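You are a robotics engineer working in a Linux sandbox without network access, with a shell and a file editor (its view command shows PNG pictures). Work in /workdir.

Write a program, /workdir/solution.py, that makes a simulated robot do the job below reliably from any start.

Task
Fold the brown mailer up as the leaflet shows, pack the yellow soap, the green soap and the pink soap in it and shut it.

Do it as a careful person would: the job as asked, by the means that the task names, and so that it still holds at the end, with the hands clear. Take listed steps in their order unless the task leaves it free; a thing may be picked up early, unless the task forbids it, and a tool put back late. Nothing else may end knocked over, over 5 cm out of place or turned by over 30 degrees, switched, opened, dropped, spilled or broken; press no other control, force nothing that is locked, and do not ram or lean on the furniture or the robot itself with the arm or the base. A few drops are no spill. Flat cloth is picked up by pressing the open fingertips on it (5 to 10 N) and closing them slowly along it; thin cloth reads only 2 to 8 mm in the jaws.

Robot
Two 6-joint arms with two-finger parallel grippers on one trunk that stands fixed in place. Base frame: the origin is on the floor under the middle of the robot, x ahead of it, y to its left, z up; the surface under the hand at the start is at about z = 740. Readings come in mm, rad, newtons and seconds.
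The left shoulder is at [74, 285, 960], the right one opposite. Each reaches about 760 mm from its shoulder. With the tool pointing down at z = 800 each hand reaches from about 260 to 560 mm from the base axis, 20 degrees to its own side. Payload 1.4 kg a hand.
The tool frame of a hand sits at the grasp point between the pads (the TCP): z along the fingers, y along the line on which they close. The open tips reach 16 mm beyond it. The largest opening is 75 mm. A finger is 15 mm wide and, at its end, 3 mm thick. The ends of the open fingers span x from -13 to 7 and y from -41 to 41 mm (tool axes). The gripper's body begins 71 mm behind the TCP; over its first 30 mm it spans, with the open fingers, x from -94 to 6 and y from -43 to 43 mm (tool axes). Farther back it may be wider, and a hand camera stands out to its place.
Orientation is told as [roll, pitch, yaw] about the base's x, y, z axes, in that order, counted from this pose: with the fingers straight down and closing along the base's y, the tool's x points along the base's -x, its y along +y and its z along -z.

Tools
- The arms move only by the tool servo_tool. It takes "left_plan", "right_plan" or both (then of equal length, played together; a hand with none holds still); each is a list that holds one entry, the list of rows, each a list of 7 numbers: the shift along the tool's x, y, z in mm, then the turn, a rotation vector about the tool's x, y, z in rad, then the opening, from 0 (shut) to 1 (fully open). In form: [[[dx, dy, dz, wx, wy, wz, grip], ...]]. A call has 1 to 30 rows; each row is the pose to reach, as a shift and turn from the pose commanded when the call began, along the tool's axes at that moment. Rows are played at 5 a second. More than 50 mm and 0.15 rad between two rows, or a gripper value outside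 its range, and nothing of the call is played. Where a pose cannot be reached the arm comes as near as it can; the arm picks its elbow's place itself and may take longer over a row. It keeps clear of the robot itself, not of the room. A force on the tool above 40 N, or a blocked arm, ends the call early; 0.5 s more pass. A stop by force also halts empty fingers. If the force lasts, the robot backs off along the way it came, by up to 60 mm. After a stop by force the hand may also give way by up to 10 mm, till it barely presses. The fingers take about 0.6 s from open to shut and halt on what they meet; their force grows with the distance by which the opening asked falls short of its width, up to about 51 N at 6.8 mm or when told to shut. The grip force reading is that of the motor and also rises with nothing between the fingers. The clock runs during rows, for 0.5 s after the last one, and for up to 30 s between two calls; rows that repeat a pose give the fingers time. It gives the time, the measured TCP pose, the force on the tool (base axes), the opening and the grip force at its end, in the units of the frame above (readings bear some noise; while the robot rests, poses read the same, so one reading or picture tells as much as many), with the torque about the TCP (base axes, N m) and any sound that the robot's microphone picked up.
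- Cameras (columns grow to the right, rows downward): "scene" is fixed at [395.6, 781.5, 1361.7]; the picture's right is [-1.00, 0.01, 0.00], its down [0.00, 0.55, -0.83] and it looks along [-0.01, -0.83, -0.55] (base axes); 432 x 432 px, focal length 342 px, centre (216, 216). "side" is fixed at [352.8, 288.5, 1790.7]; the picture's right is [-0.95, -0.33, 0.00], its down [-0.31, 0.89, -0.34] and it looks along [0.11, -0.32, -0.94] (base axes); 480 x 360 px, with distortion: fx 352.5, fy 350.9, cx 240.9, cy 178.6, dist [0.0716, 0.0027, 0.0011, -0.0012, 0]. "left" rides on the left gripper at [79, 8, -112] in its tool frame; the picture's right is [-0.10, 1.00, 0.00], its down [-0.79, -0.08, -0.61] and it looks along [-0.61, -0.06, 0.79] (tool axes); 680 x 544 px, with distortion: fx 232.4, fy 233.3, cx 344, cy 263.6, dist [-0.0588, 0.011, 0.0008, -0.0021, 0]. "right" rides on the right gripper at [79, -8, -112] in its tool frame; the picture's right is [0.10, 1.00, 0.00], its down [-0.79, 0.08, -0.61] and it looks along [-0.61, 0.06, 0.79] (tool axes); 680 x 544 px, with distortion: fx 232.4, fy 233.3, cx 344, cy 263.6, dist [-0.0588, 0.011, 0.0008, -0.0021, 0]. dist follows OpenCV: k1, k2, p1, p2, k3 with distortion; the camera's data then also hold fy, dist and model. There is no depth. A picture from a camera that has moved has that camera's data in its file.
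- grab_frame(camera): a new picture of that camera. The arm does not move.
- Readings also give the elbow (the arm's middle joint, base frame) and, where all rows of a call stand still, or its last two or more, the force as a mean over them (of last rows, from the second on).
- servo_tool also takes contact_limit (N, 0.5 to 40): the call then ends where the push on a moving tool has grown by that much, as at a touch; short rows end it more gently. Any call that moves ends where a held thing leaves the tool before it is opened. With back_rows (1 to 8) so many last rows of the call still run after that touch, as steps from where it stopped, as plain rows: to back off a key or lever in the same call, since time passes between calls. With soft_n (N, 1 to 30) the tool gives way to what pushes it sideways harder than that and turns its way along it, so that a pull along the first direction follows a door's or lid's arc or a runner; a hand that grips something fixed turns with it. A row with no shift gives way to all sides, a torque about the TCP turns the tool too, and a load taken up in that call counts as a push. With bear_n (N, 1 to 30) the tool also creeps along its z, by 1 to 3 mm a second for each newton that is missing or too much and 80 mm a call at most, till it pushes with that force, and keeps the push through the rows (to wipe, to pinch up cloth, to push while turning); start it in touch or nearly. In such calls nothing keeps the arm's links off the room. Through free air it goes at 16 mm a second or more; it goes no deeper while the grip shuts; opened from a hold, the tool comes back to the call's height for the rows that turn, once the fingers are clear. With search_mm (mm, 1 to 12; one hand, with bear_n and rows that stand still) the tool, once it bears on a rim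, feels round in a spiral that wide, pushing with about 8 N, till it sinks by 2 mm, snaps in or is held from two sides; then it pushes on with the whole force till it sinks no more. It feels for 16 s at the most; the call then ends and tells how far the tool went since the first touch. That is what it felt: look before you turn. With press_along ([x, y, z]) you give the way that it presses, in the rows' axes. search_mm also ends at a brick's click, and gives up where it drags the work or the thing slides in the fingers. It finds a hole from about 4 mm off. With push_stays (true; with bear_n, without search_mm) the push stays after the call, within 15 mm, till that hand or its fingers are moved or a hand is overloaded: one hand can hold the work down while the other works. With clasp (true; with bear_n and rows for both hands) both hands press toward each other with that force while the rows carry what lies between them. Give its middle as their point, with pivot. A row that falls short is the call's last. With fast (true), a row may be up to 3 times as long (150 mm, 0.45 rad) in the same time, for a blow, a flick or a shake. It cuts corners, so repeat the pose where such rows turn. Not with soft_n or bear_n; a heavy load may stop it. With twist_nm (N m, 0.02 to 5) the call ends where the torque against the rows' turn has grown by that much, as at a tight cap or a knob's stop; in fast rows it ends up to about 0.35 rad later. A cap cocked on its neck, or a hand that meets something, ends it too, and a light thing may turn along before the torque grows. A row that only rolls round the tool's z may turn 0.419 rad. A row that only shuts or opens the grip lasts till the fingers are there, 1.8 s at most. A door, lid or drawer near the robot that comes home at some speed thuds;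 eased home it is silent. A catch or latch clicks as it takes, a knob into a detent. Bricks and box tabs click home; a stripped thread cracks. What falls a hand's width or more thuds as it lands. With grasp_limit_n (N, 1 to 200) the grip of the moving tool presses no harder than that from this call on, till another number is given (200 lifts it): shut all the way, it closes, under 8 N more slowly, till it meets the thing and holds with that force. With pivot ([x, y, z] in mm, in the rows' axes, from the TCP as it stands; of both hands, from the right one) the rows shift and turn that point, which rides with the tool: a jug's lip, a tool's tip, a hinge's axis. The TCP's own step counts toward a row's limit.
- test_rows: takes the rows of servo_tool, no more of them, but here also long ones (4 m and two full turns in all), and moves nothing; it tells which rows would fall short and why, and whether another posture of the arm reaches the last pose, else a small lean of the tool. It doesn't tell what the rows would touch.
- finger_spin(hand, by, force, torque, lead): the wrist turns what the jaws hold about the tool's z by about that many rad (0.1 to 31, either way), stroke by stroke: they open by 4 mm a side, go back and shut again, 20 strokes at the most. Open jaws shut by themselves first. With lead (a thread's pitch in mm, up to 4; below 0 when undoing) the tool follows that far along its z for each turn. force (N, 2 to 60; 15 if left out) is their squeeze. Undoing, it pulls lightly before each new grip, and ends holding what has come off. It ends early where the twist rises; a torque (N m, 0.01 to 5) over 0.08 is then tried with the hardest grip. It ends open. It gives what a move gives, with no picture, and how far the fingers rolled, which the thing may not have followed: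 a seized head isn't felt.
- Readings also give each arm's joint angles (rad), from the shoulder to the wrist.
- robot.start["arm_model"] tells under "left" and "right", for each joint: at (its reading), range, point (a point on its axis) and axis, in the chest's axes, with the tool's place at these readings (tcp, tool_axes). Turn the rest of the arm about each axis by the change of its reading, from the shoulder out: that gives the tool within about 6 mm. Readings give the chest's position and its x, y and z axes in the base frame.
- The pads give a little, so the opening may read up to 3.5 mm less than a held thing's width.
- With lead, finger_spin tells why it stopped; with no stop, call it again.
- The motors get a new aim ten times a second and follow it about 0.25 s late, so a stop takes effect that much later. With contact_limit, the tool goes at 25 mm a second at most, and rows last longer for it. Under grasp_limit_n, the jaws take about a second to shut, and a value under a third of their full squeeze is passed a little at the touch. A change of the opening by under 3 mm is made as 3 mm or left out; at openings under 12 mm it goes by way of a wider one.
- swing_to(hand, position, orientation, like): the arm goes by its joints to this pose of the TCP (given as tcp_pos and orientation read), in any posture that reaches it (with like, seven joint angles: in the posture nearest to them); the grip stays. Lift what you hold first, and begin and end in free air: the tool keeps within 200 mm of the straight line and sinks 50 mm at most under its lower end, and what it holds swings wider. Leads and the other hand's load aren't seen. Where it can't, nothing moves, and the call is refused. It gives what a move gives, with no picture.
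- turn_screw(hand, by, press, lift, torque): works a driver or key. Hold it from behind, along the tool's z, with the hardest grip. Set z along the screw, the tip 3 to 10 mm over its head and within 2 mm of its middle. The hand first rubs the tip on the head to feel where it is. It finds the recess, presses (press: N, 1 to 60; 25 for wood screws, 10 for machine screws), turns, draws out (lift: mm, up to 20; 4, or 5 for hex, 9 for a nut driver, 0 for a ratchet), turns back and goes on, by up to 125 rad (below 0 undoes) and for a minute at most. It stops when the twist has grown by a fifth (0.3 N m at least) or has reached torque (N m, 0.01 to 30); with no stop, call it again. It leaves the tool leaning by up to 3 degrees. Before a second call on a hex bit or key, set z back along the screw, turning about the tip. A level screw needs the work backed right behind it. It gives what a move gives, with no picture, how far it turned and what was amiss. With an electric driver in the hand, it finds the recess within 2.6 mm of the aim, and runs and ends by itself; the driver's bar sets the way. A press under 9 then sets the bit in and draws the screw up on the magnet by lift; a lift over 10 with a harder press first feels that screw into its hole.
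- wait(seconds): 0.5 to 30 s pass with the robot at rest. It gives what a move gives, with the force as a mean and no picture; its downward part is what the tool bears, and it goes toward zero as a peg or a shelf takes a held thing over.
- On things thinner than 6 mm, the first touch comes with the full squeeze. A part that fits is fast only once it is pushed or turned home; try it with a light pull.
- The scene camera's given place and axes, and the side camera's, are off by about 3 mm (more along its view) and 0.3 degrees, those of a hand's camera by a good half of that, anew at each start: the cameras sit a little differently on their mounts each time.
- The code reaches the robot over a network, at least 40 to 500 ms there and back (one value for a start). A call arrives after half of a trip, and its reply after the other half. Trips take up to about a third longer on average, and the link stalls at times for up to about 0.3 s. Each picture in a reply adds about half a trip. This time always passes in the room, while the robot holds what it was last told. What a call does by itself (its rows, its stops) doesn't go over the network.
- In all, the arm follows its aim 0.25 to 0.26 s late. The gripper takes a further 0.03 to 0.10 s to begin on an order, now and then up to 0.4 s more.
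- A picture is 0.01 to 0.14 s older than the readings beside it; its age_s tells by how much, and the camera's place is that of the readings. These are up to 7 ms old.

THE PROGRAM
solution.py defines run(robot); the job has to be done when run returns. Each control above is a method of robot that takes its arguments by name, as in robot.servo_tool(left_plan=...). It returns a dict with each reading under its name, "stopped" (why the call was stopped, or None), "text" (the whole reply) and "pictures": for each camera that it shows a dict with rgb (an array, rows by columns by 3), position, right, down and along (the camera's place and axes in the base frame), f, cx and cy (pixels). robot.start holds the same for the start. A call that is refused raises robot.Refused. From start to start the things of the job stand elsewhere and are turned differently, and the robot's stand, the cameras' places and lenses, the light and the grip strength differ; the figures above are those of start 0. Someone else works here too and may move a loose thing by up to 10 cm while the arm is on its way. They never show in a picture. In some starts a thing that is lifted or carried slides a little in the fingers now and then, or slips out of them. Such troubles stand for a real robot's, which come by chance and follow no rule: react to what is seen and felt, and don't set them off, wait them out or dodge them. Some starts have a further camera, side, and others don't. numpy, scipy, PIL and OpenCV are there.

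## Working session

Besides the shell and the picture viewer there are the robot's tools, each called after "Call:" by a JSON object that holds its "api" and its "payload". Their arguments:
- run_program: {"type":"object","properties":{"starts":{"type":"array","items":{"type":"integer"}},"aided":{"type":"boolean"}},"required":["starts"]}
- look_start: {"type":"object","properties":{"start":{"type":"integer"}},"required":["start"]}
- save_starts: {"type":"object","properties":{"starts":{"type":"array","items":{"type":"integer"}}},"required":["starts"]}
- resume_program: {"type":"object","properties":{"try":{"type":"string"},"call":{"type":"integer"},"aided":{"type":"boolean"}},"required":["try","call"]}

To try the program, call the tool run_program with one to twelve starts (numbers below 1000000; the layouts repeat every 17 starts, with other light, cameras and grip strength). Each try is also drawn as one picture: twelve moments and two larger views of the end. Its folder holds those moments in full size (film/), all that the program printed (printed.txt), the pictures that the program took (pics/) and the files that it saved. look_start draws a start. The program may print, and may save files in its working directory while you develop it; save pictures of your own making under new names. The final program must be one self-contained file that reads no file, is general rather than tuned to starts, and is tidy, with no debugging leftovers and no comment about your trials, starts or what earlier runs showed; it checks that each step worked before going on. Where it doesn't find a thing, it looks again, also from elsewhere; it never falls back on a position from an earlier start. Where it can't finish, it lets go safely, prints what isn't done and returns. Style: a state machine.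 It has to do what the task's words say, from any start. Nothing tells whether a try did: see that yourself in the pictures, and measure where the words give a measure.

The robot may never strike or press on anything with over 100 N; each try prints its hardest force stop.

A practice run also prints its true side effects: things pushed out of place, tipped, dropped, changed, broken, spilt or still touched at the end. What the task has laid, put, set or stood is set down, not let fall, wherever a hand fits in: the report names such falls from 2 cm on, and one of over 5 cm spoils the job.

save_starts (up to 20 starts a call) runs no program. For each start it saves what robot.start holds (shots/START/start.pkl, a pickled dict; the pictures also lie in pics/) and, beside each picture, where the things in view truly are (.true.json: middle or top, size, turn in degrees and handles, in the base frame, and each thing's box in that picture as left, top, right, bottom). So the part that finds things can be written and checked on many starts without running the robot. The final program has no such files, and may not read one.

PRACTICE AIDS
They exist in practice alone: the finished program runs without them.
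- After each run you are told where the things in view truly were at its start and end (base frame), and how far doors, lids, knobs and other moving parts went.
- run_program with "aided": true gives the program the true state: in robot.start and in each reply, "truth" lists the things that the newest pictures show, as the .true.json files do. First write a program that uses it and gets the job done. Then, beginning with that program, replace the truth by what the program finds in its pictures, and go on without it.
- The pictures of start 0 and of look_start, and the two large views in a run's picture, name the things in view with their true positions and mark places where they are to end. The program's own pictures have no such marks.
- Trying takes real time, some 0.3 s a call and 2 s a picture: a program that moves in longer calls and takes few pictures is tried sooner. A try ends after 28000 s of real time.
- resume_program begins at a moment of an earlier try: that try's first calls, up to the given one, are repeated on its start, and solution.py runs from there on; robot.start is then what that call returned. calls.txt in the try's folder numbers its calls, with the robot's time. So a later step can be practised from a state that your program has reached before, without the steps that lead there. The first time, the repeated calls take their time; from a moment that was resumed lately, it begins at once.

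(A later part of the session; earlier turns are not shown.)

```bash
cd /workdir; sed -n 1,215p dev/ops.py
```

```text
from job import *
c,n=lambda a:np.cos(rad(a)),lambda a:np.sin(rad(a))
def pin(s,sd,x,y,w,tilt=30,lift=True,f=20):
    T=s.pinpose(x,y,tilt)
    s.mv(sd,(s.unpin(sd,22) if lift else [])+[up(T,12)],grip=w); s.look(sd,'near',True,free=True)
    s.mv(sd,[up(T,0),between(up(T,-f/2),s.push(sd,T,vec(0,0,-f)),.5)],step=9); s.look(sd,'pinned')
def drag(s,goal,first=False):
    s.note('drag')
    turn=logr(goal[:3,:3]@s.M[:3,:3].T)[2]
    u=rotv(-EZ*0)@EX
    P=lambda z,f=0: (lambda sd: s.push(sd,tipose([110,20,z],lean(180,8),FWD),vec(0,0,-f)))
    if first:
        s.both(P(110),grip=75); s.looks('first',True,free=True)
    s.both(P(18),grip=0); s.looks('low',free=True)
    s.both(lambda sd:[P(1.5)(sd),P(-1,4)(sd)],step=8)
    M0=s.M.copy(); G={}
    for sd in (1,-1):
        G[HAND[sd]]=[]
        for t in (.25,.5,.75,1):
            s.M=between(M0,goal,t); G[HAND[sd]].append(s.W(HAND[sd],side(sd,P(-1,4)(sd))))
        G[HAND[sd]]+=[s.W(HAND[sd],side(sd,P(z)(sd))) for z in (-1,0.5,2,3.5,5,7,30)]
    s.M=goal if s.dry else M0
    s.both_w(G,step=12,turn=.06); s.looks('dragged',True,free=True)

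def tips(s,y,tip,pts):
    """pts: x, z, tilt, force x, force z"""
    return lambda sd:[s.push(sd,tipose([x,y,z],lean(180,t),FWD,tip),vec(F[0],0,F[1]) if F else np.zeros(3),tip) for x,z,t,*F in pts]

def pry(s,sd,y,x0,L,rise=30):
    tip=pad(30); X=x0+L; k=dict(hands=(sd,))
    s.both(tips(s,y,tip,[(X+7,70,10),(X+7,16,10)]),grip=30,**k); s.look(sd,'pry',tip=tip,free=True)
    s.both(tips(s,y,tip,[(X+6,3,10),(X+6,-1,10,0,-3),(X,-1,10,-5,-3)]+[(x0+np.sqrt(L*L-z*z),z-2,10,-5,0) for z in np.arange(4,rise+1,4)]+[(X+8,rise,10),(X+8,14,20)]),step=7,**k)
    s.look(sd,'pried',tip=tip,free=True)
def ear(s,sd,e,over=163):
    y=e*76; name=('bear' if e>0 else 'fear')+('R' if sd>0 else 'L'); s.note(name); tip=pad(30); k=dict(hands=(sd,))
    pry(s,sd,y,95,48.2,36); s.expect(**{name:20})
    A=lambda a: (95+48*c(a)-9*n(20),48*n(a)-9*c(20),20,-2*n(a)-1,1)
    E=lambda a,l,f: (95+l*c(a)+1.5*n(a),l*n(a)-1.5*c(a),np.interp(a,[90,150],[20,10]),-f*n(a),f*c(a))
    s.both(tips(s,y,tip,[(148,2,20)]+[A(a) for a in np.arange(13,71,8)]),step=10,**k); s.look(sd,'69',tip=tip)
    s.both(tips(s,y,tip,[E(78,37,2),E(88,36,2.5),E(100,36,2.5),E(115,36,3),E(130,36,3),E(145,36,4),E(over,36,4)]),step=12,**k); s.look(sd,'over',tip=tip)
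    s.stay(5); s.both(tips(s,y,tip,[(62,30,10),(75,70,10)]),**k); s.expect(**{name:95}); s.look(sd,'off',tip=tip,free=True)
def pin2(s,sd,x,y,tilt=10,f=16,z=70,F=(0,0)):
    T=tipose([x,y,1.5],lean(180,tilt),FWD)
    s.mv(sd,[up(T,z)],grip=0); s.mv(sd,up(T,12)); s.look(sd,'near',True,free=True)
    s.mv(sd,[up(T,0),s.push(sd,up(T,-1),vec(*F,-f))],step=6); s.look(sd,'pinned')
def away(s,sd,z=70,x=60):
    T=s.real(sd); s.mv(sd,[up(T,10),up(T,z),up(T,z,x)])
def ears(s,e):
    pin2(s,-1,55,e*76); ear(s,1,e,152)
    pin2(s,1,55,e*76); away(s,-1,70,20)
    ear(s,-1,e,152); away(s,1,65,10)
def G(e,a,tilt,l,r,back=0,dz=0,x=95):
    p=apply(hinge((0,e*51.5,0),e*EX,rad(a)),(x,e*(51.5+r),l))
    return up(tipose(p-back*lean(90,tilt),lean(90,tilt),FWD),dz)
def carry(s,poses,Ms,**k):
    M0=s.M; W={'left':[],'right':[]}
    for T,M in zip(poses,Ms):
        s.M=M
        for sd in (1,-1): W[HAND[sd]].append(s.W(HAND[sd],side(sd,T)))
    if not s.dry: s.M=M0
    s.both_w(W,**k)
def backwall(s,xc=405):
    s.note('backwall'); g1=lambda a,**k: G(1,a,a-5,14,22,**k); g2=lambda a,**k: G(1,a,a-50,28,16,**k)
    s.both(g1(0,back=50),grip=36); s.looks('above',free=True)
    s.both(g1(0),step=15); s.both(g1(0),grip=0); s.looks('gripped')
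    s.both([g1(a,dz=-1) for a in np.linspace(5,50,10)],step=10,turn=.09); s.expect(back=50); s.looks('50'); s.pic('scene')
    for sd in (1,-1):
        s.mv(sd,g1(50),grip=24); s.mv(sd,[G(1,50,25,24,18),g2(50)]); s.look(sd,'regrip',free=True); s.mv(sd,g2(50),grip=0)
    goal=pose(rotv(EZ*rad(-90)),(xc,0,741.5))
    carry(s,[g2(50,dz=4),g2(50,dz=4),g2(50)],[s.M,goal,goal],step=15); s.looks('carried')
    s.both([g2(a,dz=-1) for a in np.linspace(55,97,8)],step=10,turn=.09); s.expect(back=95); s.looks('97'); s.pic('scene'); s.stay(4)
    s.both([g2(a) for a in (85,72,58)]); s.expect(back=58); s.both(g2(58),grip=30); s.both(g2(58,back=45)); s.looks('free',free=True); s.pic('scene')
def flap(s,sd,front,along,pts,u=0,w=30,inner=False,pin=None):
    """pts: distance out, z, tilt, force out, force z; for the pad of the outer finger"""
    o,x=(-EY,EX) if front else (EX,-EY)
    tip=vec(1.5+min(u,10)*.4,(w/2 if front else -w/2)*(-1 if inner else 1),17.5); out=[]
    for d,z,t,*F in pts:
        z0=-EZ*c(t)-o*n(t); p=o*d+np.abs(x)*along
        T=tipose(p+z*EZ,z0*c(u)-x*n(u),x,tip)
        aim=o if pin is None else (p-pin)/((p-pin)@o)
        out.append(s.push(sd,T,aim*F[0]+EZ*F[1],tip) if F else T)
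    s.tip=tip
    return out
def pin3(s,sd,T,f=22,z=80):
    s.mv(sd,[up(T,z)],grip=0); s.mv(sd,up(T,12)); s.look(sd,'near',True,free=True)
    s.mv(sd,[up(T,0),s.push(sd,up(T,-1),vec(0,0,-f))],step=6); s.look(sd,'pinned')
def frontwall(s,sd=1):
    s.note('frontwall'); pin=vec(-30,20,0)
    s.mv(sd,tipose([150,-120,100],x=OUT))
    pin3(s,-sd,tipose([32,20,1.5],(-n(24),n(3),-c(24)),(-c(121),-n(121),0)),28)
    X,u=28,0
    go=lambda pts,pin=None,**k: s.mv(sd,flap(s,sd,True,X,pts,u,pin=pin),**k); L=64; x0=51.5
    go([(122,70,10),(122,16,10)],grip=30); s.look(sd,'pry',True,tip=s.tip,free=True)
    say=lambda k: s.dry or log(k,apply(s.here(sd),s.tip),apply(s.real(sd),s.tip),s.M[:3,:3].T@s.force(HAND[sd]))
    go([(120,3,10),(120,-4,10)],step=7,hold=2); say('down')
    go([(108,-3,10),(96,-1,10),(95,1,10)],step=6,hold=1); say('in')
    go([(95,z,10) for z in (2.5,4,6)]); say('lift')
    go([(x0+np.sqrt(L*L-(z-8)**2)-20,z,10) for z in np.arange(9,30,4)],step=11); say('more')
    go([(x0+np.sqrt(L*L-(z-8)**2)-20,z,10) for z in np.arange(33,50,4)],step=11); s.look(sd,'up',tip=s.tip)
    go([(124,52,10),(124,14,20)])
    s.expect(front=15); s.look(sd,'pried',tip=s.tip,free=True)
    if not s.dry and s.ang[IDX['front']]<.1: raise SystemExit
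    X,u=48,20
    A=lambda a: (x0+L*c(a)-9*n(20),L*n(a)-9*c(20),20,-4*n(a)-1,1)
    E=lambda a,l,f: (x0+l*c(a)+1.5*n(a),l*n(a)-1.5*c(a),np.interp(a,[90,150],[20,10]),-f*n(a),f*c(a))
    go([(121,14,20),(120,2,20)]+[A(a) for a in np.arange(10,71,8)],step=10); s.expect(front=70); s.look(sd,'66',tip=s.tip)
    go([E(78,53,4),E(88,52,4.5),E(100,52,5),E(115,52,5.5)],step=12); s.look(sd,'115',tip=s.tip)
    go([E(130,52,6),E(143,52,7),E(152,52,7)],step=12); s.expect(front=152); s.look(sd,'over',tip=s.tip)
    s.stay(5); go([E(135,52,3),E(115,52,2),E(95,52,0),(66,55,20),(70,90,10)],step=20); s.expect(front=91); s.look(sd,'off',tip=s.tip,free=True)
def earpose(a,z=44,l=36):
    d=vec(c(a),n(a),0)
    return tipose(vec(95,-51.5,z)+l*d,(0,0,-1),-d)
def frontear(s,sd,over=152):
    name='fear'+('R' if sd>0 else 'L'); s.note(name)
    s.mv(sd,[up(earpose(20),45)],grip=50); s.look(sd,'above',free=True)
    s.mv(sd,earpose(20),step=15); s.mv(sd,earpose(20),grip=0); s.expect(**{name:20}); s.look(sd,'gripped')
    s.mv(sd,[earpose(a) for a in np.linspace(30,over,13)],turn=.12); s.expect(**{name:over}); s.look(sd,'over'); s.stay(5)
    s.mv(sd,[earpose(a) for a in np.linspace(over,91,6)]); s.expect(**{name:91}); s.mv(sd,earpose(91),grip=24); s.mv(sd,up(earpose(91),45)); s.look(sd,'off',free=True)
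def pinch(s,sd,front,along,d,w,t,f,z=1.5):
    """Inner fingertip at distance d out, opening w, tilt t (+: tips lean inward), pressing f."""
    return flap(s,sd,front,along,[(d,z,t,0,-f)],w=w,inner=True)[0]
def pinchpry(s,sd,front,along,x0,L,to,name,f=25,sq=9,hold=0,t0=4,w0=74,z0=70):
    d=x0+L+3.5-w0; w=L+x0-d
    P=lambda *a,**k: pinch(s,sd,front,along,*a,**k)
    s.mv(sd,[P(d,w0,t0,0,z0),P(d,w0,t0,0,14)],grip=w0,grasp_limit_n=200); s.look(sd,'near',True,tip=s.tip,free=True)
    s.mv(sd,[P(d,w0,t0,0,2),P(d,w0,t0,f,0)],step=7)
    s.mv(sd,P(d+1,w,t0,f,0),grip=0,grasp_limit_n=sq); log('  w',s.width(HAND[sd]))
    s.mv(sd,[P(d+1,w,t0-a,f,0) for a in np.linspace(0,to,6)[1:]],turn=.149); s.expect(**{name:to}); s.look(sd,'turned',tip=s.tip)
    if hold: s.stay(hold)
    s.mv(sd,P(d+1,w,t0-to,f/2,0),grip=75,grasp_limit_n=200); s.expect(**{name:to*.45}); s.mv(sd,[P(d+1,w,t0-to,0,20),P(d,74,0,0,60)]); s.look(sd,'off',tip=s.tip,free=True)
def wallgrip(s,sd,a,X=76,u=15,f=10):
    P=lambda a,back=0: tipose(vec(X,-51.5-(36+back)*c(a),(36+back)*n(a))+back*vec(n(u),0,0),c(u)*vec(0,c(a),-n(a))-n(u)*EX,OUT)
    s.mv(sd,[P(90,75),P(a,42)],grip=40); s.look(sd,'above',True,free=True)
    s.mv(sd,P(a),step=15); s.mv(sd,P(a),grip=0); s.mv(sd,s.push(sd,P(91),vec(0,0,-f))); s.expect(front=91); s.look(sd,'held')
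def letgo(s,sd,w=30,d=50):
    T=s.real(sd); s.mv(sd,T,grip=w); s.mv(sd,T@pose(None,(0,0,-d)))
def pushear(s,sd,over=156):
    name='fear'+('R' if sd>0 else 'L'); s.note(name)
    def P(a,f=0,z=38,l=33):
        d,m=vec(c(a),n(a),0),vec(-n(a),c(a),0)
        corner=vec(-5.5,np.interp(a,[60,110],[14,-5.3]),0)
        return s.push(sd,tipose(vec(95,-51.5,z)+l*d-1.5*m-corner,x=FWD),m*f)
    s.mv(sd,[P(-40,z=95),P(-40,z=72)],grip=0); s.look(sd,'above',True,free=True)
    s.mv(sd,[P(-40)]+[P(a,np.interp(a,[-20,150],[0,5])) for a in np.arange(-20,91,15)],step=14); s.expect(**{name:85}); s.look(sd,'85')
    s.mv(sd,[P(a,np.interp(a,[-20,150],[0,5])) for a in np.linspace(100,over,5)],step=14); s.expect(**{name:over}); s.look(sd,'over'); s.stay(5)
    s.mv(sd,[P(125,2),P(95),P(75),P(75,z=85)],step=20); s.expect(**{name:91}); s.look(sd,'off',free=True)
def holdback(s,sd,a0):
    s.note('holdback'); g=lambda a,**k: G(1,a,a-42,17,36,**k)
    s.mv(sd,[G(1,a0,15,17,36,back=60),G(1,a0,6,17,36,back=36)],grip=34); s.look(sd,'above',True,free=True)
    s.mv(sd,g(a0),step=15); s.mv(sd,g(a0),grip=0); s.look(sd,'gripped')
    s.mv(sd,[g(a,dz=-1) for a in np.linspace(a0+5,94,8)],turn=.1); s.expect(back=91); s.look(sd,'held')
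def rod(p,t,v=28,Y=-8,w=0):
    """Tip of the inner finger at p=(X,z); tips lean inward by t and backward by v."""
    Rm=rotv(EY*rad(t))@rotv(EX*rad(v))
    return tipose([p[0],Y,p[1]],Rm@-EZ,Rm@-EY,vec(1.5,w/2,17))
def chain(h1,h2,h3,l):
    a,b,d=h1,h1+h2,h1+h2+h3
    return vec(98.3+63*c(a)+6.8*c(b)+l*c(d)+2.5*n(d),63*n(a)+6.8*n(b)+l*n(d)-2.5*c(d))
def roll(s,sd):
    k='R' if sd>0 else 'L'; s.note('roll'+k); ex=lambda *h: s.expect(**dict(zip(('outer'+k,'top'+k,'inner'+k),h)))
    if sd>0: setback(s,-sd,82)
    s.mv(sd,[rod((250,90),40,10),rod((250,45),40,10)],grip=0); s.look(sd,'beside',True,free=True)
    hold=s.here(-sd); M=s.M; s.mv(-sd,hinge((98.3,0,-1.5),EY,rad(14))@hold,turn=.08); s.pic(HAND[sd]); s.M=M
    s.mv(sd,[rod((245,22),40,10),rod((205,18),40,10)],step=20); ex(14,5,5)
    s.pic(HAND[sd]); s.M=M; s.mv(-sd,s.push(-sd,hold,vec(0,0,-8)),turn=.08); s.look(-sd,'down'); s.look(sd,'under')
    go=lambda rows,**k: s.both([rod(p,t,v,w=w) for p,t,v,w in rows],grip=[r[3] for r in rows],hands=(sd,),step=14,**k)
    go([(chain(h,h*.2,h*.2,40),t,v,w) for h,t,v,w in ((20,40,15,0),(32,35,22,0),(45,30,28,30),(60,25,28,60))]); ex(60,10,10); s.look(sd,'60',free=True)
    go([(chain(*h,42),25,28,66) for h in ((73,14,16),(82,18,30))],contact_limit=14); ex(80,18,30); s.look(sd,'80')
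    go([(chain(*h,40),t,28,w) for *h,t,w in ((88,22,45,27,64),(90,25,62,27,60))],contact_limit=14); ex(85,25,70); s.look(sd,'flat',free=True)
    if sd>0: setback(s,-sd,91)
    go([((56,53),16,28,52),((58,40),8,28,46)],contact_limit=18); ex(90,35,95); s.look(sd,'half')
    go([((62,26),3,28,40),((70,18),0,28,32)],contact_limit=18); ex(90,50,105); s.look(sd,'down')
    go([((80,14),0,28,22),((87,13),0,28,14)],contact_limit=18); ex(90,70,105); s.look(sd,'nearly')
    s.mv(sd,rod((90,15),0,w=10),grip=0,hold=3,grasp_limit_n=8); ex(90,90,90); s.look(sd,'squeezed'); click(s,sd)
def click(s,sd):
    T=s.here(sd); s.mv(sd,[T,up(T,-10)],step=4,grip=0,grasp_limit_n=8,hold=1); s.look(sd,'clicked')
    s.mv(sd,up(T,-3),grasp_limit_n=200,hold=2); s.look(sd,'holds')
def setback(s,sd,a):
    s.mv(sd,hinge((0,51.5,0),EX,rad(a)-s.ang[IDX['back']])@s.here(sd),turn=.06); s.expect(back=a); s.look(sd,'back')
def lidf(phi,back=90): return hinge((0,51.5,0),EX,rad(back-90))@pose(rotv(EX*rad(phi)),(0,51.5,63.3))
def tuckgrip(phi,tau,k,x=45,l=22,back=0):
    z=-vec(n(k),0,c(k))
    return lidf(phi)@pose(rotv(EX*rad(tau)),(0,0,99.3))@tipose(vec(x,0,l)-back*z,z,(c(k),0,-n(k)))
def corner(phi,w,l=32,m=35,r=58,out=15,rel=0,off=0):
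    """Both fingertips round a wing's hinge: pose and opening."""
    a=vec(86.5+l*c(w)+1.5*n(w),-l*n(w)+1.5*c(w)+off,r); b=vec(86.5-m,1.5+off,r)
    y=unit(b-a); z=vec(-n(out),-n(rel),-c(out)); z=unit(z-(z@y)*y*0); x=unit(np.cross(y,z))
    T=tipose((a+b)/2,z,x,vec(6.5,0,16))
    return lidf(phi)@T,np.linalg.norm((b-a)-((b-a)@z)*z)
def lidgrip(phi,k=62,x=72,r=52,back=0):
    z=-vec(n(k),0,c(k))
    return lidf(phi)@tipose(vec(x,0,r)-back*z,z,(c(k),0,-n(k)))
def ridge(p,w,k=30,t=0,x=10,phi=0,F=None):
    """Front fingertip at p=(forward, up) from the lid's hinge, the other one w behind it."""
    Rm=rotv(EX*rad(t))@rotv(EY*rad(k))
    return lidf(phi)@tipose(vec(x,-p[0],p[1]),Rm@-EZ,Rm@EX,vec(5,w/2,17))
def tuckfold(s,sd=1,phi=38):
    s.note('tuckfold')
    s.mv(-sd,[lidgrip(0,back=90),lidgrip(0,back=62)],grip=36); s.look(-sd,'beside',True,free=True)
    s.mv(-sd,lidgrip(0),step=20); s.mv(-sd,lidgrip(0),grip=0)
    s.mv(-sd,[up(lidgrip(a),-2) for a in np.linspace(0,phi,6)]); s.expect(lid=phi); s.look(-sd,'lid held')
    R=lambda p,w,t: ridge(p,w,k=20,t=t,phi=phi)
    s.mv(sd,[up(R((-25,146),60,-phi),30,60),R((-25,146),60,-phi)],grip=60); s.look(sd,'above',True,free=True)
    def P(a,t,f,l=46,w=66):
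        return s.push(sd,R((l*n(a)-2*c(a),99.3+l*c(a)+2*n(a)),w,t),f*vec(0,-c(a+phi),-n(a+phi)))
    s.mv(sd,[P(a,-phi,2+a/20) for a in (-10,5,20,35,50,65)],grip=66,step=14); s.expect(tuck=65); s.look(sd,'65')
    s.mv(sd,[P(a,t,7) for a,t in ((80,-33),(95,-27),(110,-20))],step=14); s.expect(tuck=110); s.look(sd,'110')
    s.both([R((w-4,r),w,t) for w,r,t in ((52,74,-12),(40,66,-5))],grip=[52,40],hands=(sd,),step=14); s.expect(tuck=130); s.look(sd,'straddle')
    s.both([R((w-1.5,62),w,0) for w in (30,20,12)],grip=[30,20,12],hands=(sd,)); s.expect(tuck=165); s.look(sd,'pinched'); s.stay(4)
    s.both([R((35,66),45,-5),R((55,85),70,-15),R((55,130),70,-25)],grip=[45,70,70],hands=(sd,)); s.expect(tuck=97); s.look(sd,'off',free=True); s.pic('scene')
    s.mv(sd,tipose([150,20,200],lean(180,25),FWD))
    s.mv(-sd,[up(lidgrip(a),-1) for a in np.linspace(phi,-12,7)]); s.expect(lid=-12); s.look(-sd,'back')
    s.mv(-sd,lidgrip(0)); s.expect(lid=0); letgo(s,-sd,30,85); s.look(-sd,'off',free=True)
def soapgrip(t=27,off=-8,lean_=0,z=0):
    """In the soap's frame (x across, y along and away, origin under its middle)."""
```

```bash
cd /workdir; sed -n 216,400p dev/ops.py; cat dev/exp_home.py
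```

```text
    Rm=rotv(EY*rad(lean_))@rotv(EX*rad(t))
    return tipose([0,off-5,2+z],Rm@-EZ,Rm@-EY,vec(6.5,0,16.5))
def soap(s,sd,name,x,ln):
    s.note(name); h=HAND[sd]
    t=dict(centre={'y':(337,270),'g':(333,-352),'p':(510,-338)}[name[0]],yaw={'y':-115,'g':-125,'p':-106}[name[0]])
    S=inv(s.M)@pose(rotv(EZ*rad(t['yaw'])),(*t['centre'][:2],740))
    G=lambda z: side(sd,S@soapgrip(z=z))
    s.mv(sd,[up(G(130),0,0,30),G(45)],grip=72,grasp_limit_n=12); s.dry or s.settle(h); s.pic(h)
    s.mv(sd,G(0),step=15); s.mv(sd,G(0),grip=0,hold=2); s.mv(sd,G(100)); s.dry or log('w',s.width(h),s.force(h))
    P=lambda z: pose(None,(x,4,1.5+abs(ln)*.35))@soapgrip(lean_=ln,z=z)
    s.mv(sd,[up(P(100),0,0,-25),up(P(72),0,0,-6)]); s.look(sd,'over',True,free=True)
    s.mv(sd,[P(30),P(-3)],step=15,contact_limit=8); s.look(sd,'down'); s.mv(sd,s.here(sd),grip=50); s.mv(sd,[P(30),up(P(70),0,0,-8),up(P(110),0,0,-25)]); s.look(sd,'up',free=True)
    s.mv(sd,rod((190,130),15,10),grasp_limit_n=200)
    s.dry or log({k:(apply(inv(s.M),v['centre']),v['yaw'],v['tilt']) for k,v in s.truth.items() if 'soap' in k})
def holdside(s,sd,Y=-8):
    s.mv(sd,[rod((78,110),0,28,Y=-35,w=34),rod((78,76),0,28,Y=-22,w=34)],grip=34); s.look(sd,'above',True,free=True)
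    s.mv(sd,rod((78,36),0,28,Y=Y,w=34),step=20); s.mv(sd,rod((78,34),0,28,Y=Y,w=34),grip=0); s.look(sd,'holds')
def tuckturn(s,sd=1,k=50):
    s.note('tuckturn')
    s.mv(sd,[tuckgrip(0,10,k,back=110),tuckgrip(0,0,k,back=62)],grip=40); s.look(sd,'beside',True,free=True)
    s.mv(sd,tuckgrip(0,0,k),step=20); s.mv(sd,tuckgrip(0,0,k),grip=0); s.look(sd,'gripped')
    s.mv(sd,[tuckgrip(-a*.27,a,k) for a in np.linspace(0,115,12)[1:]],step=25); s.expect(lid=-31,tuck=115); s.look(sd,'turned'); s.stay(4)
    s.mv(sd,[tuckgrip(p,a,k) for p,a in ((-22,95),(-12,75),(-5,66))]); s.expect(lid=-5,tuck=66); letgo(s,sd,30,70); s.look(sd,'off',free=True); s.pic('scene')
def shove(s,sd,goal):
    T=s.here(sd); M=s.M; G=[]
    for a,z in ((0,2),(1,2),(1,-2)): s.M=between(M,goal,a); G.append(s.W(HAND[sd],side(sd,up(T,z))))
    if not s.dry: s.M=M
    s.go(HAND[sd],G,step=20,turn=.08); s.look(sd,'moved')
def wings(s,phi0,to=52):
    s.note('wings')
    def go(rows,**k):
        C=[corner(p,w,**q) for p,w,q in rows]
        return s.both([T for T,o in C],grip=[o for T,o in C],**k)
    go([(phi0,0,dict(r=150,off=-20,rel=-20,m=5)),(phi0,0,dict(r=125,off=14,rel=-15,m=20)),(phi0,0,dict(r=105,off=18,rel=-8))]); s.looks('behind',True,free=True)
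    go([(phi0,0,dict(off=16))],step=20); s.looks('low',free=True)
    M=s.M
    go([(phi0,w,{}) for w in (0,20,40,60,80,100,108)],step=12); s.expect(wing=100); s.looks('folded'); s.pic('scene'); s.M=M
    go([(p,108,{}) for p in np.linspace(phi0,30,5)[1:]],step=12); s.expect(lid=30); s.looks('30'); s.M=M
    go([(p,100,dict(rel=(p-30)*.5)) for p in np.linspace(30,to,4)[1:]],step=12); s.expect(lid=to,wing=90); s.looks('down'); s.pic('scene')
    go([(to,75,dict(rel=10,off=4)),(to,75,dict(rel=10,off=25,r=90))],step=20); s.expect(lid=35);  s.both(tipose([150,0,170],lean(180,15),FWD)); s.looks('off',free=True); s.pic('scene')
def roof(phi,tau,t,l=33,k=15,x=0,wmax=72):
    """Front fingertip on the tuck, the other one on the lid: pose and opening."""
    A=apply(lidf(phi)@pose(rotv(EX*rad(tau)),(0,0,99.3)),(x,1.5,l)); u=vec(0,c(t),n(t)); N=vec(0,c(phi),n(phi))
    w=(1.5-(A-vec(0,51.5,63.3))@N)/(u@N)
    w=wmax if (A+w*u-vec(0,51.5,63.3))@vec(0,-n(phi),c(phi))>99.3 else min(w,wmax)
    Rm=rotv(EX*rad(t))@rotv(EY*rad(k))
    return tipose(A,Rm@-EZ,Rm@EX,vec(5,w/2,17)),w
def lidpress(phi,r,t,w,k=15,x=0,dz=0):
    Rm=rotv(EX*rad(t))@rotv(EY*rad(k))
    return up(tipose(apply(lidf(phi),(x,1.5,r)),Rm@-EZ,Rm@EX,vec(5,-w/2,17)),dz),w
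def shut(s,sd,phi,tau):
    s.note('shut'); go=lambda C,**k: s.both([T for T,o in C],grip=[o for T,o in C],hands=(sd,),**k)
    T,o=roof(phi,tau,15,l=42,wmax=50); go([(up(T,40,60,-20),50),(up(T,22),50)]); s.look(sd,'above',True,free=True); M=s.M
    go([roof(phi,tau,15,l=42,wmax=50),roof(5,78,15,l=40,wmax=60),roof(15,95,15,l=38)],step=12); s.expect(lid=15,tuck=95); s.look(sd,'15'); s.M=M
    go([roof(25,110,18,l=36),roof(35,120,20,l=34),roof(45,122,20)],step=12); s.expect(lid=45,tuck=122); s.look(sd,'45'); s.pic('scene'); s.M=M
    go([roof(55,120,20),roof(65,114,20,l=30)],step=10,contact_limit=14); s.expect(lid=65,tuck=114); s.look(sd,'65'); s.pic('scene')
    go([lidpress(68,50,18,70),lidpress(75,60,15,65),lidpress(85,70,12,60),lidpress(90,75,10,60,dz=-8)],step=10,contact_limit=20,hold=2); s.expect(lid=90,tuck=90); s.look(sd,'90')
    go([lidpress(90,75,10,60,dz=40),lidpress(90,75,10,60,dz=90)]); s.look(sd,'off',free=True); s.stay(10); s.look(sd,'later'); s.pic('scene')
def winggrip(w,k=55,d=24,r=56,back=0,phi=0):
    z=-vec(n(k),0,c(k))
    return lidf(phi)@pose(rotv(EZ*rad(-w)),(86.5,0,0))@tipose(vec(d,0,r)-back*z,z,(c(k),0,-n(k)))
from see import *
def upright(S):
    """The same soap pose with its long axis pointing away from the robot."""
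    return S if S[0,1]>0 else S@pose(rotv(EZ*np.pi))
def pick(s,sd,name,S,t=27):
    h=HAND[sd]; s.note('pick '+name); S=upright(S)
    G=lambda z,dy=0: s.sagged(h,inv(s.fix[h])@S@up(soapgrip(t,z=z),0,0,dy))
    for z,dy in ((115,15),(42,0)):
        s.go(h,G(z,dy),grip=1,step=45,turn=.14)
        if s.dry: continue
        s.settle(h); v=s.view(h); f=find_soaps(v,[name]); imsave(f'v{s.n:02d}.png',v.cam.rgb); s.n+=1
        if name in f: log('  soap',f[name][0][:3,3],f[name][1],f[name][0][:3,2]*57); S=upright(f[name][0])
        else: log('  not seen')
    s.go(h,G(0),step=15,contact_limit=15); s.go(h,s.cmd[h],grip=0,hold=2,grasp_limit_n=10); log('  w',s.width(h),s.force(h))
    s.go(h,[G(20),G(110)],step=30); log('  w',s.width(h),s.force(h))
def place(s,sd,x,ln):
    h=HAND[sd]
    P=lambda z: pose(None,(x,4,1.5+abs(ln)*.35))@soapgrip(lean_=ln,z=z)
    s.mv(sd,[up(P(100),0,0,-25),up(P(72),0,0,-6)]); s.look(sd,'over',True,free=True)
    s.mv(sd,[P(30),P(-3)],step=15,contact_limit=8); s.look(sd,'down'); s.mv(sd,s.here(sd),grip=50); s.mv(sd,[P(30),up(P(70),0,0,-8),up(P(110),0,0,-25)]); s.look(sd,'up',free=True)
    s.mv(sd,rod((190,130),15,10),grasp_limit_n=200)
    s.dry or log({k:(apply(inv(s.M),v['centre']),v['yaw'],v['tilt']) for k,v in s.truth.items() if 'soap' in k})
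def creases(s,xc=412):
    s.note('creases'); W=lambda w,**k: winggrip(w,48,d=27,r=58,**k)
    s.both([up(W(0,back=85),0,0,-25),W(0,back=52)],grip=40,grasp_limit_n=200); s.looks('beside',True,free=True)
    s.both(W(0),step=18); s.both(W(0),grip=0); s.looks('gripped')
    goal=BM(xc,0); carry(s,[W(0),W(30),up(W(55),-1)],[s.M,goal,goal],step=20); s.expect(wing=55); s.looks('55')
    for sd in (1,-1):
        s.both(lambda q:[up(W(w),-1) for w in (np.linspace(55,120,7) if q==sd else np.linspace(55,35,7))[1:]]); s.expect(**{'wing'+'RL'[sd<0]:120,'wing'+'LR'[sd<0]:35}); s.look(sd,'120'); s.stay(2)
        s.both(lambda q:[up(W(w),-1) for w in (np.linspace(120,62 if sd<0 else 55,6) if q==sd else np.linspace(35,62 if sd<0 else 55,6))[1:]]); s.expect(wing=60)
    letgo(s,1,30,60); s.look(1,'off',free=True)
    K=lambda p,a,**k: tuckgrip(p,a,45,x=50,l=26,**k)
    s.mv(1,[K(0,25,back=110),K(0,0,back=62)],grip=40); s.look(1,'beside',True,free=True)
    s.mv(1,K(0,0),step=20); s.mv(1,K(0,0),grip=0); s.look(1,'gripped')
    turn=lambda rows: s.both(lambda q:[K(p,a) if q>0 else up(W(62,phi=p),-1) for p,a in rows],step=25)
    turn([(-a*.27,a) for a in np.linspace(0,112,11)[1:]]); s.expect(lid=-30,tuck=112); s.look(1,'turned'); s.stay(3)
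    turn([(-20,95),(-10,75),(0,62)]); s.expect(lid=0,tuck=62); letgo(s,1,30,70); letgo(s,-1,30,60); s.looks('off',free=True); s.pic('scene')
def BM(x,y,yaw=-90): return pose(rotv(EZ*rad(yaw)),(x,y,741.5))
def clasp(phi,X,d,r,tau=62,lift=0,l=24,dx=33,g=None):
    """Outer fingertip at (X, d, r) of the lid, inner one on the tuck: pose and opening."""
    a=apply(lidf(phi),(X,-d,r)); b=apply(lidf(phi)@pose(rotv(EX*rad(tau)),(0,0,99.3)),(X-dx,1.5+lift,l))
    y=unit(b-a); g=phi*.75+10 if g is None else g; z=vec(-.6,n(g),-c(g)); z=unit(z-(z@y)*y)
    return tipose((a+b)/2,z,np.cross(y,z),vec(2,0,16.5)),np.linalg.norm(b-a)
def wingsin(s):
    s.note('wingsin'); tau=deg(s.ang[IDX['tuck']]); p0=deg(s.ang[IDX['lid']])
    def go(rows,**k):
        C=[clasp(p,X,d,r,tau+dt,lift,l=17,g=p*.6+5) for p,X,d,r,dt,lift in rows]
        return s.both([T for T,o in C],grip=[o for T,o in C],**k)
    s.both(lambda sd:up(s.here(sd),5,30)); s.travel(clasp(p0,160,26,75,tau,20,17,g=5)[0],66)
    go([(p0,124,26,64,0,12)]); s.looks('beside',True,free=True); M=s.M
    go([(p0,105,30,64,0,10),(p0,88,33,64,0,6)],step=10); s.expect(wing=95); s.looks('in',free=True); s.M=M
    go([(p,87,32,r,dt,lift) for p,r,dt,lift in ((p0+2,62,4,-2),(12,61,10,-3),(25,61,14,-3.5),(42,62,16,-3.5))],step=12); s.expect(lid=42,tuck=75,wing=90); s.looks('42')
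def span(front,rear,k=18,x=12):
    """Fingertips at (forward, up) from the lid's hinge: pose and opening."""
    A,B=(vec(x,51.5-p[0],63.3+p[1]) for p in (front,rear)); y=unit(B-A)
    z=-np.cross(EX,y)*c(k)-EX*n(k)
    return tipose((A+B)/2,z,np.cross(y,z),vec(5,0,16.5)),np.linalg.norm(A-B)
def tuckin(s,sd=1):
    s.note('tuckin')
    def go(rows,**k):
        C=[span(a,b) for a,b in rows]
        return s.both([T for T,o in C],grip=[o for T,o in C],hands=(sd,),**k)
    s.mv(sd,[up(s.here(sd),14,18),up(s.here(sd),45,40)],grip=74); s.travel(span((125,88),(52,96))[0],74,hands=(sd,)); s.look(sd,'above',True,free=True); M=s.M
    phi,tau=deg(s.ang[[IDX['lid'],IDX['tuck']]]); fe=99.3*n(phi)+59*n(phi+tau)+6; h0=(fe-73)/np.tan(rad(phi))+3
    if phi<30: raise SystemExit
    for i,(a,b) in enumerate((((fe,h0-10),(fe-73,h0)),((112,30),(39,38)),((100,22),(28,27)),((93,18),(24,20)),((92,13),(23,14)),((94,10),(24,8)),((112,22),(42,8)),((140,20),(72,-3)))):
        go([(a,b)],step=10,contact_limit=25); s.look(sd,str(np.round(a+b))); s.dry or log('   want',apply(s.here(1),TIP)); s.M=M
        if i==1: s.mv(-sd,[up(s.here(-sd),10,20),up(s.here(-sd),50,110)])
        if not s.dry and s.truth['brown mailer']['tilt']>8: raise SystemExit
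    s.stay(3); go([((140,60),(72,45))]); s.look(sd,'off'); s.stay(10); s.look(sd,'later'); s.pic('scene')
def poke(p,t,k=15,x=0):
    """Shut fingertips at (forward, up) from the lid's hinge, pointing back by t and inward by k."""
    Rm=rotv(EX*rad(t))@rotv(EY*rad(k))
    return tipose(vec(x,51.5-p[0],63.3+p[1]),Rm@-EZ,Rm@EX,vec(4,0,17.5))
def onlid(phi,r,off=1.5): return vec(r*n(phi)-off*c(phi),r*c(phi)+off*n(phi))
def ontuck(phi,tau,l,off=1.5): return onlid(phi,99.3,0)+onlid(phi+tau,l,off)
def presslid(s,sd=1,to=78):
    s.note('presslid'); s.expect(lid=42); P=lambda p,dz=0: poke(onlid(p,84)+(0,dz),10,18,15)
    s.mv(sd,[up(s.here(sd),14,10,-8),up(s.here(sd),30,10,-25)]); s.travel(P(42,35),0,hands=(sd,)); s.look(sd,'above',True,free=True)
    s.mv(sd,[P(40),P(48)],step=10); s.expect(lid=48); s.look(sd,'holds',free=True)
    s.mv(-sd,[up(s.here(-sd),10,20),up(s.here(-sd),40,110,-20)])
    s.mv(sd,[P(p) for p in np.linspace(52,to,5)],step=10); s.expect(lid=to); s.look(sd,'pressed',free=True); s.stay(3)
    s.mv(sd,[P(p) for p in (65,55,45)]+[P(42,25)],step=15); s.expect(lid=45); s.look(sd,'off',free=True)
def backstop(s,sd=-1):
    s.note('backstop'); B=lambda f,h: poke((f,h),-12,48)
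    s.mv(-sd,poke((130,90),25,15,30),grip=0)
    s.travel(up(B(-22,45),0,60),0,hands=(sd,)); s.mv(sd,B(-22,15)); s.look(sd,'above',True,free=True)
    s.mv(sd,[B(-16,-14),B(-4,-14)],step=15); s.look(sd,'behind',free=True)
def tuckpush(s,sd=1):
    s.note('tuckpush'); phi,tau=deg(s.ang[[IDX['lid'],IDX['tuck']]])
    P=lambda p,a,l=40,off=2.5: poke(ontuck(p,a,l,off),38,12)
    s.mv(sd,P(phi,tau,off=22),grip=0); s.look(sd,'above',True,free=True)
    for p,a in ((phi,tau+5),(phi,80),(phi,92),(phi,103),(phi,112),(50,114),(56,113),(62,111)):
        s.mv(sd,P(p,a),step=8,contact_limit=20); s.expect(lid=p,tuck=a); s.look(sd,f'{p:.0f},{a:.0f}',free=True); s.dry or log('      want',apply(P(p,a),TIP))
        if not s.dry and s.truth['brown mailer']['tilt']>8: raise SystemExit
    s.look(-sd,'left')
    s.mv(sd,poke((125,35),38,12)); s.look(sd,'off',free=True); s.pic('scene')
def home(s,sd=1):
    s.note('home'); P=lambda p,dz=0: poke(onlid(p,80)+(0,dz),15,12)
    s.mv(-sd,[up(s.here(-sd),10,0,15),up(s.here(-sd),70,20,15),up(s.here(-sd),80,150,-40)]); s.mv(sd,[poke((120,75),30,12),P(60,18)]); s.look(sd,'above',free=True)
    s.mv(sd,[P(p) for p in (60,70,80,90)]+[P(90,-8)],step=8,contact_limit=20,hold=2); s.expect(lid=90,tuck=90); s.look(sd,'down')
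    s.mv(sd,[P(90,10),P(90,60)],step=15); s.look(sd,'off',free=True); s.stay(10); s.look(sd,'later'); s.pic('scene')
def fork(p,t,w,k=25,x=4):
    """The front fingertip's inner corner at (forward, up) from the lid's hinge, pointing back by t."""
    Rm=rotv(EX*rad(t))@rotv(EY*rad(k))
    return tipose(vec(x,51.5-p[0],63.3+p[1]),Rm@-EZ,Rm@EX,vec(5,w/2,16.5))
def tuckfork(s,sd=1):
    s.note('tuckfork'); phi,tau=deg(s.ang[[IDX['lid'],IDX['tuck']]])
    def go(p,t,w,tag,**k):
        s.both([fork(p,t,w)],grip=[w],hands=(sd,),step=8,contact_limit=22); s.expect(**k); s.look(sd,tag,free=True,tip=vec(5,w/2,16.5))
        s.dry or log('      want',apply(fork(p,t,w),vec(5,w/2,16.5)),'rear',apply(s.real(sd),vec(5,-w/2,16.5)))
        if not s.dry and s.truth['brown mailer']['tilt']>8: raise SystemExit
    s.mv(sd,fork(ontuck(phi,tau,42,24),25,50),grip=50); s.look(sd,'above',True,free=True)
    for p,a,t in ((phi,tau+5,25),(49,82,25),(50,98,22),(50,110,20)): go(ontuck(p,a,42),t,50,f'{p:.0f},{a:.0f}',lid=p,tuck=a)
    for p,t,w,e in (((89,21),15,50,(52,112)),((91,15),13,50,(58,112)),((93,9),12,50,(65,108)),((100,8),10,50,(70,103)),((120,10),4,55,(78,97)),((135,4),3,55,(88,92)),((135,-4),4,55,(90,90))):
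        if p[0]>130: s.strict=0
        go(p,t,w,str(p),lid=e[0],tuck=e[1])
        if p==(100,8): s.dump('v'); s.mv(-sd,[up(s.here(-sd),5,0,15),up(s.here(-sd),60,60,20),up(s.here(-sd),80,160,-20)])
    s.stay(3); s.mv(sd,[up(s.here(sd),15),up(s.here(sd),70)],step=15); s.look(sd,'off',free=True); s.stay(10); s.look(sd,'later'); s.pic('scene')
from ops import *
def body(s):
    sd=1
    s.mv(-sd,[up(s.here(-sd),5,0,15),up(s.here(-sd),60,60,20),up(s.here(-sd),80,160,-20)])
    s.both([fork((104,10),8,55),fork((112,12),4,58)],grip=[55,58],hands=(1,),step=8); s.look(1,'in',free=True)
    s.mv(1,up(s.here(1),60,0,-12),step=20); s.look(1,'off',free=True); s.stay(3); s.look(1,'later')
    P=lambda p,dz=0: poke(onlid(p,82)+(0,dz),8,12)
    s.mv(1,P(60,18),grip=0); s.look(1,'above',free=True)
    s.mv(1,[P(p) for p in (60,70,80,90)]+[P(90,-8)],step=8,contact_limit=20,hold=2); s.expect(lid=90,tuck=90); s.look(1,'down')
    s.mv(1,[P(90,10),P(90,90)],step=15); s.look(1,'off',free=True); s.stay(20); s.look(1,'later'); s.pic('scene')
def run(robot):
    s=Job(robot); s.load('v'); body(s)
```

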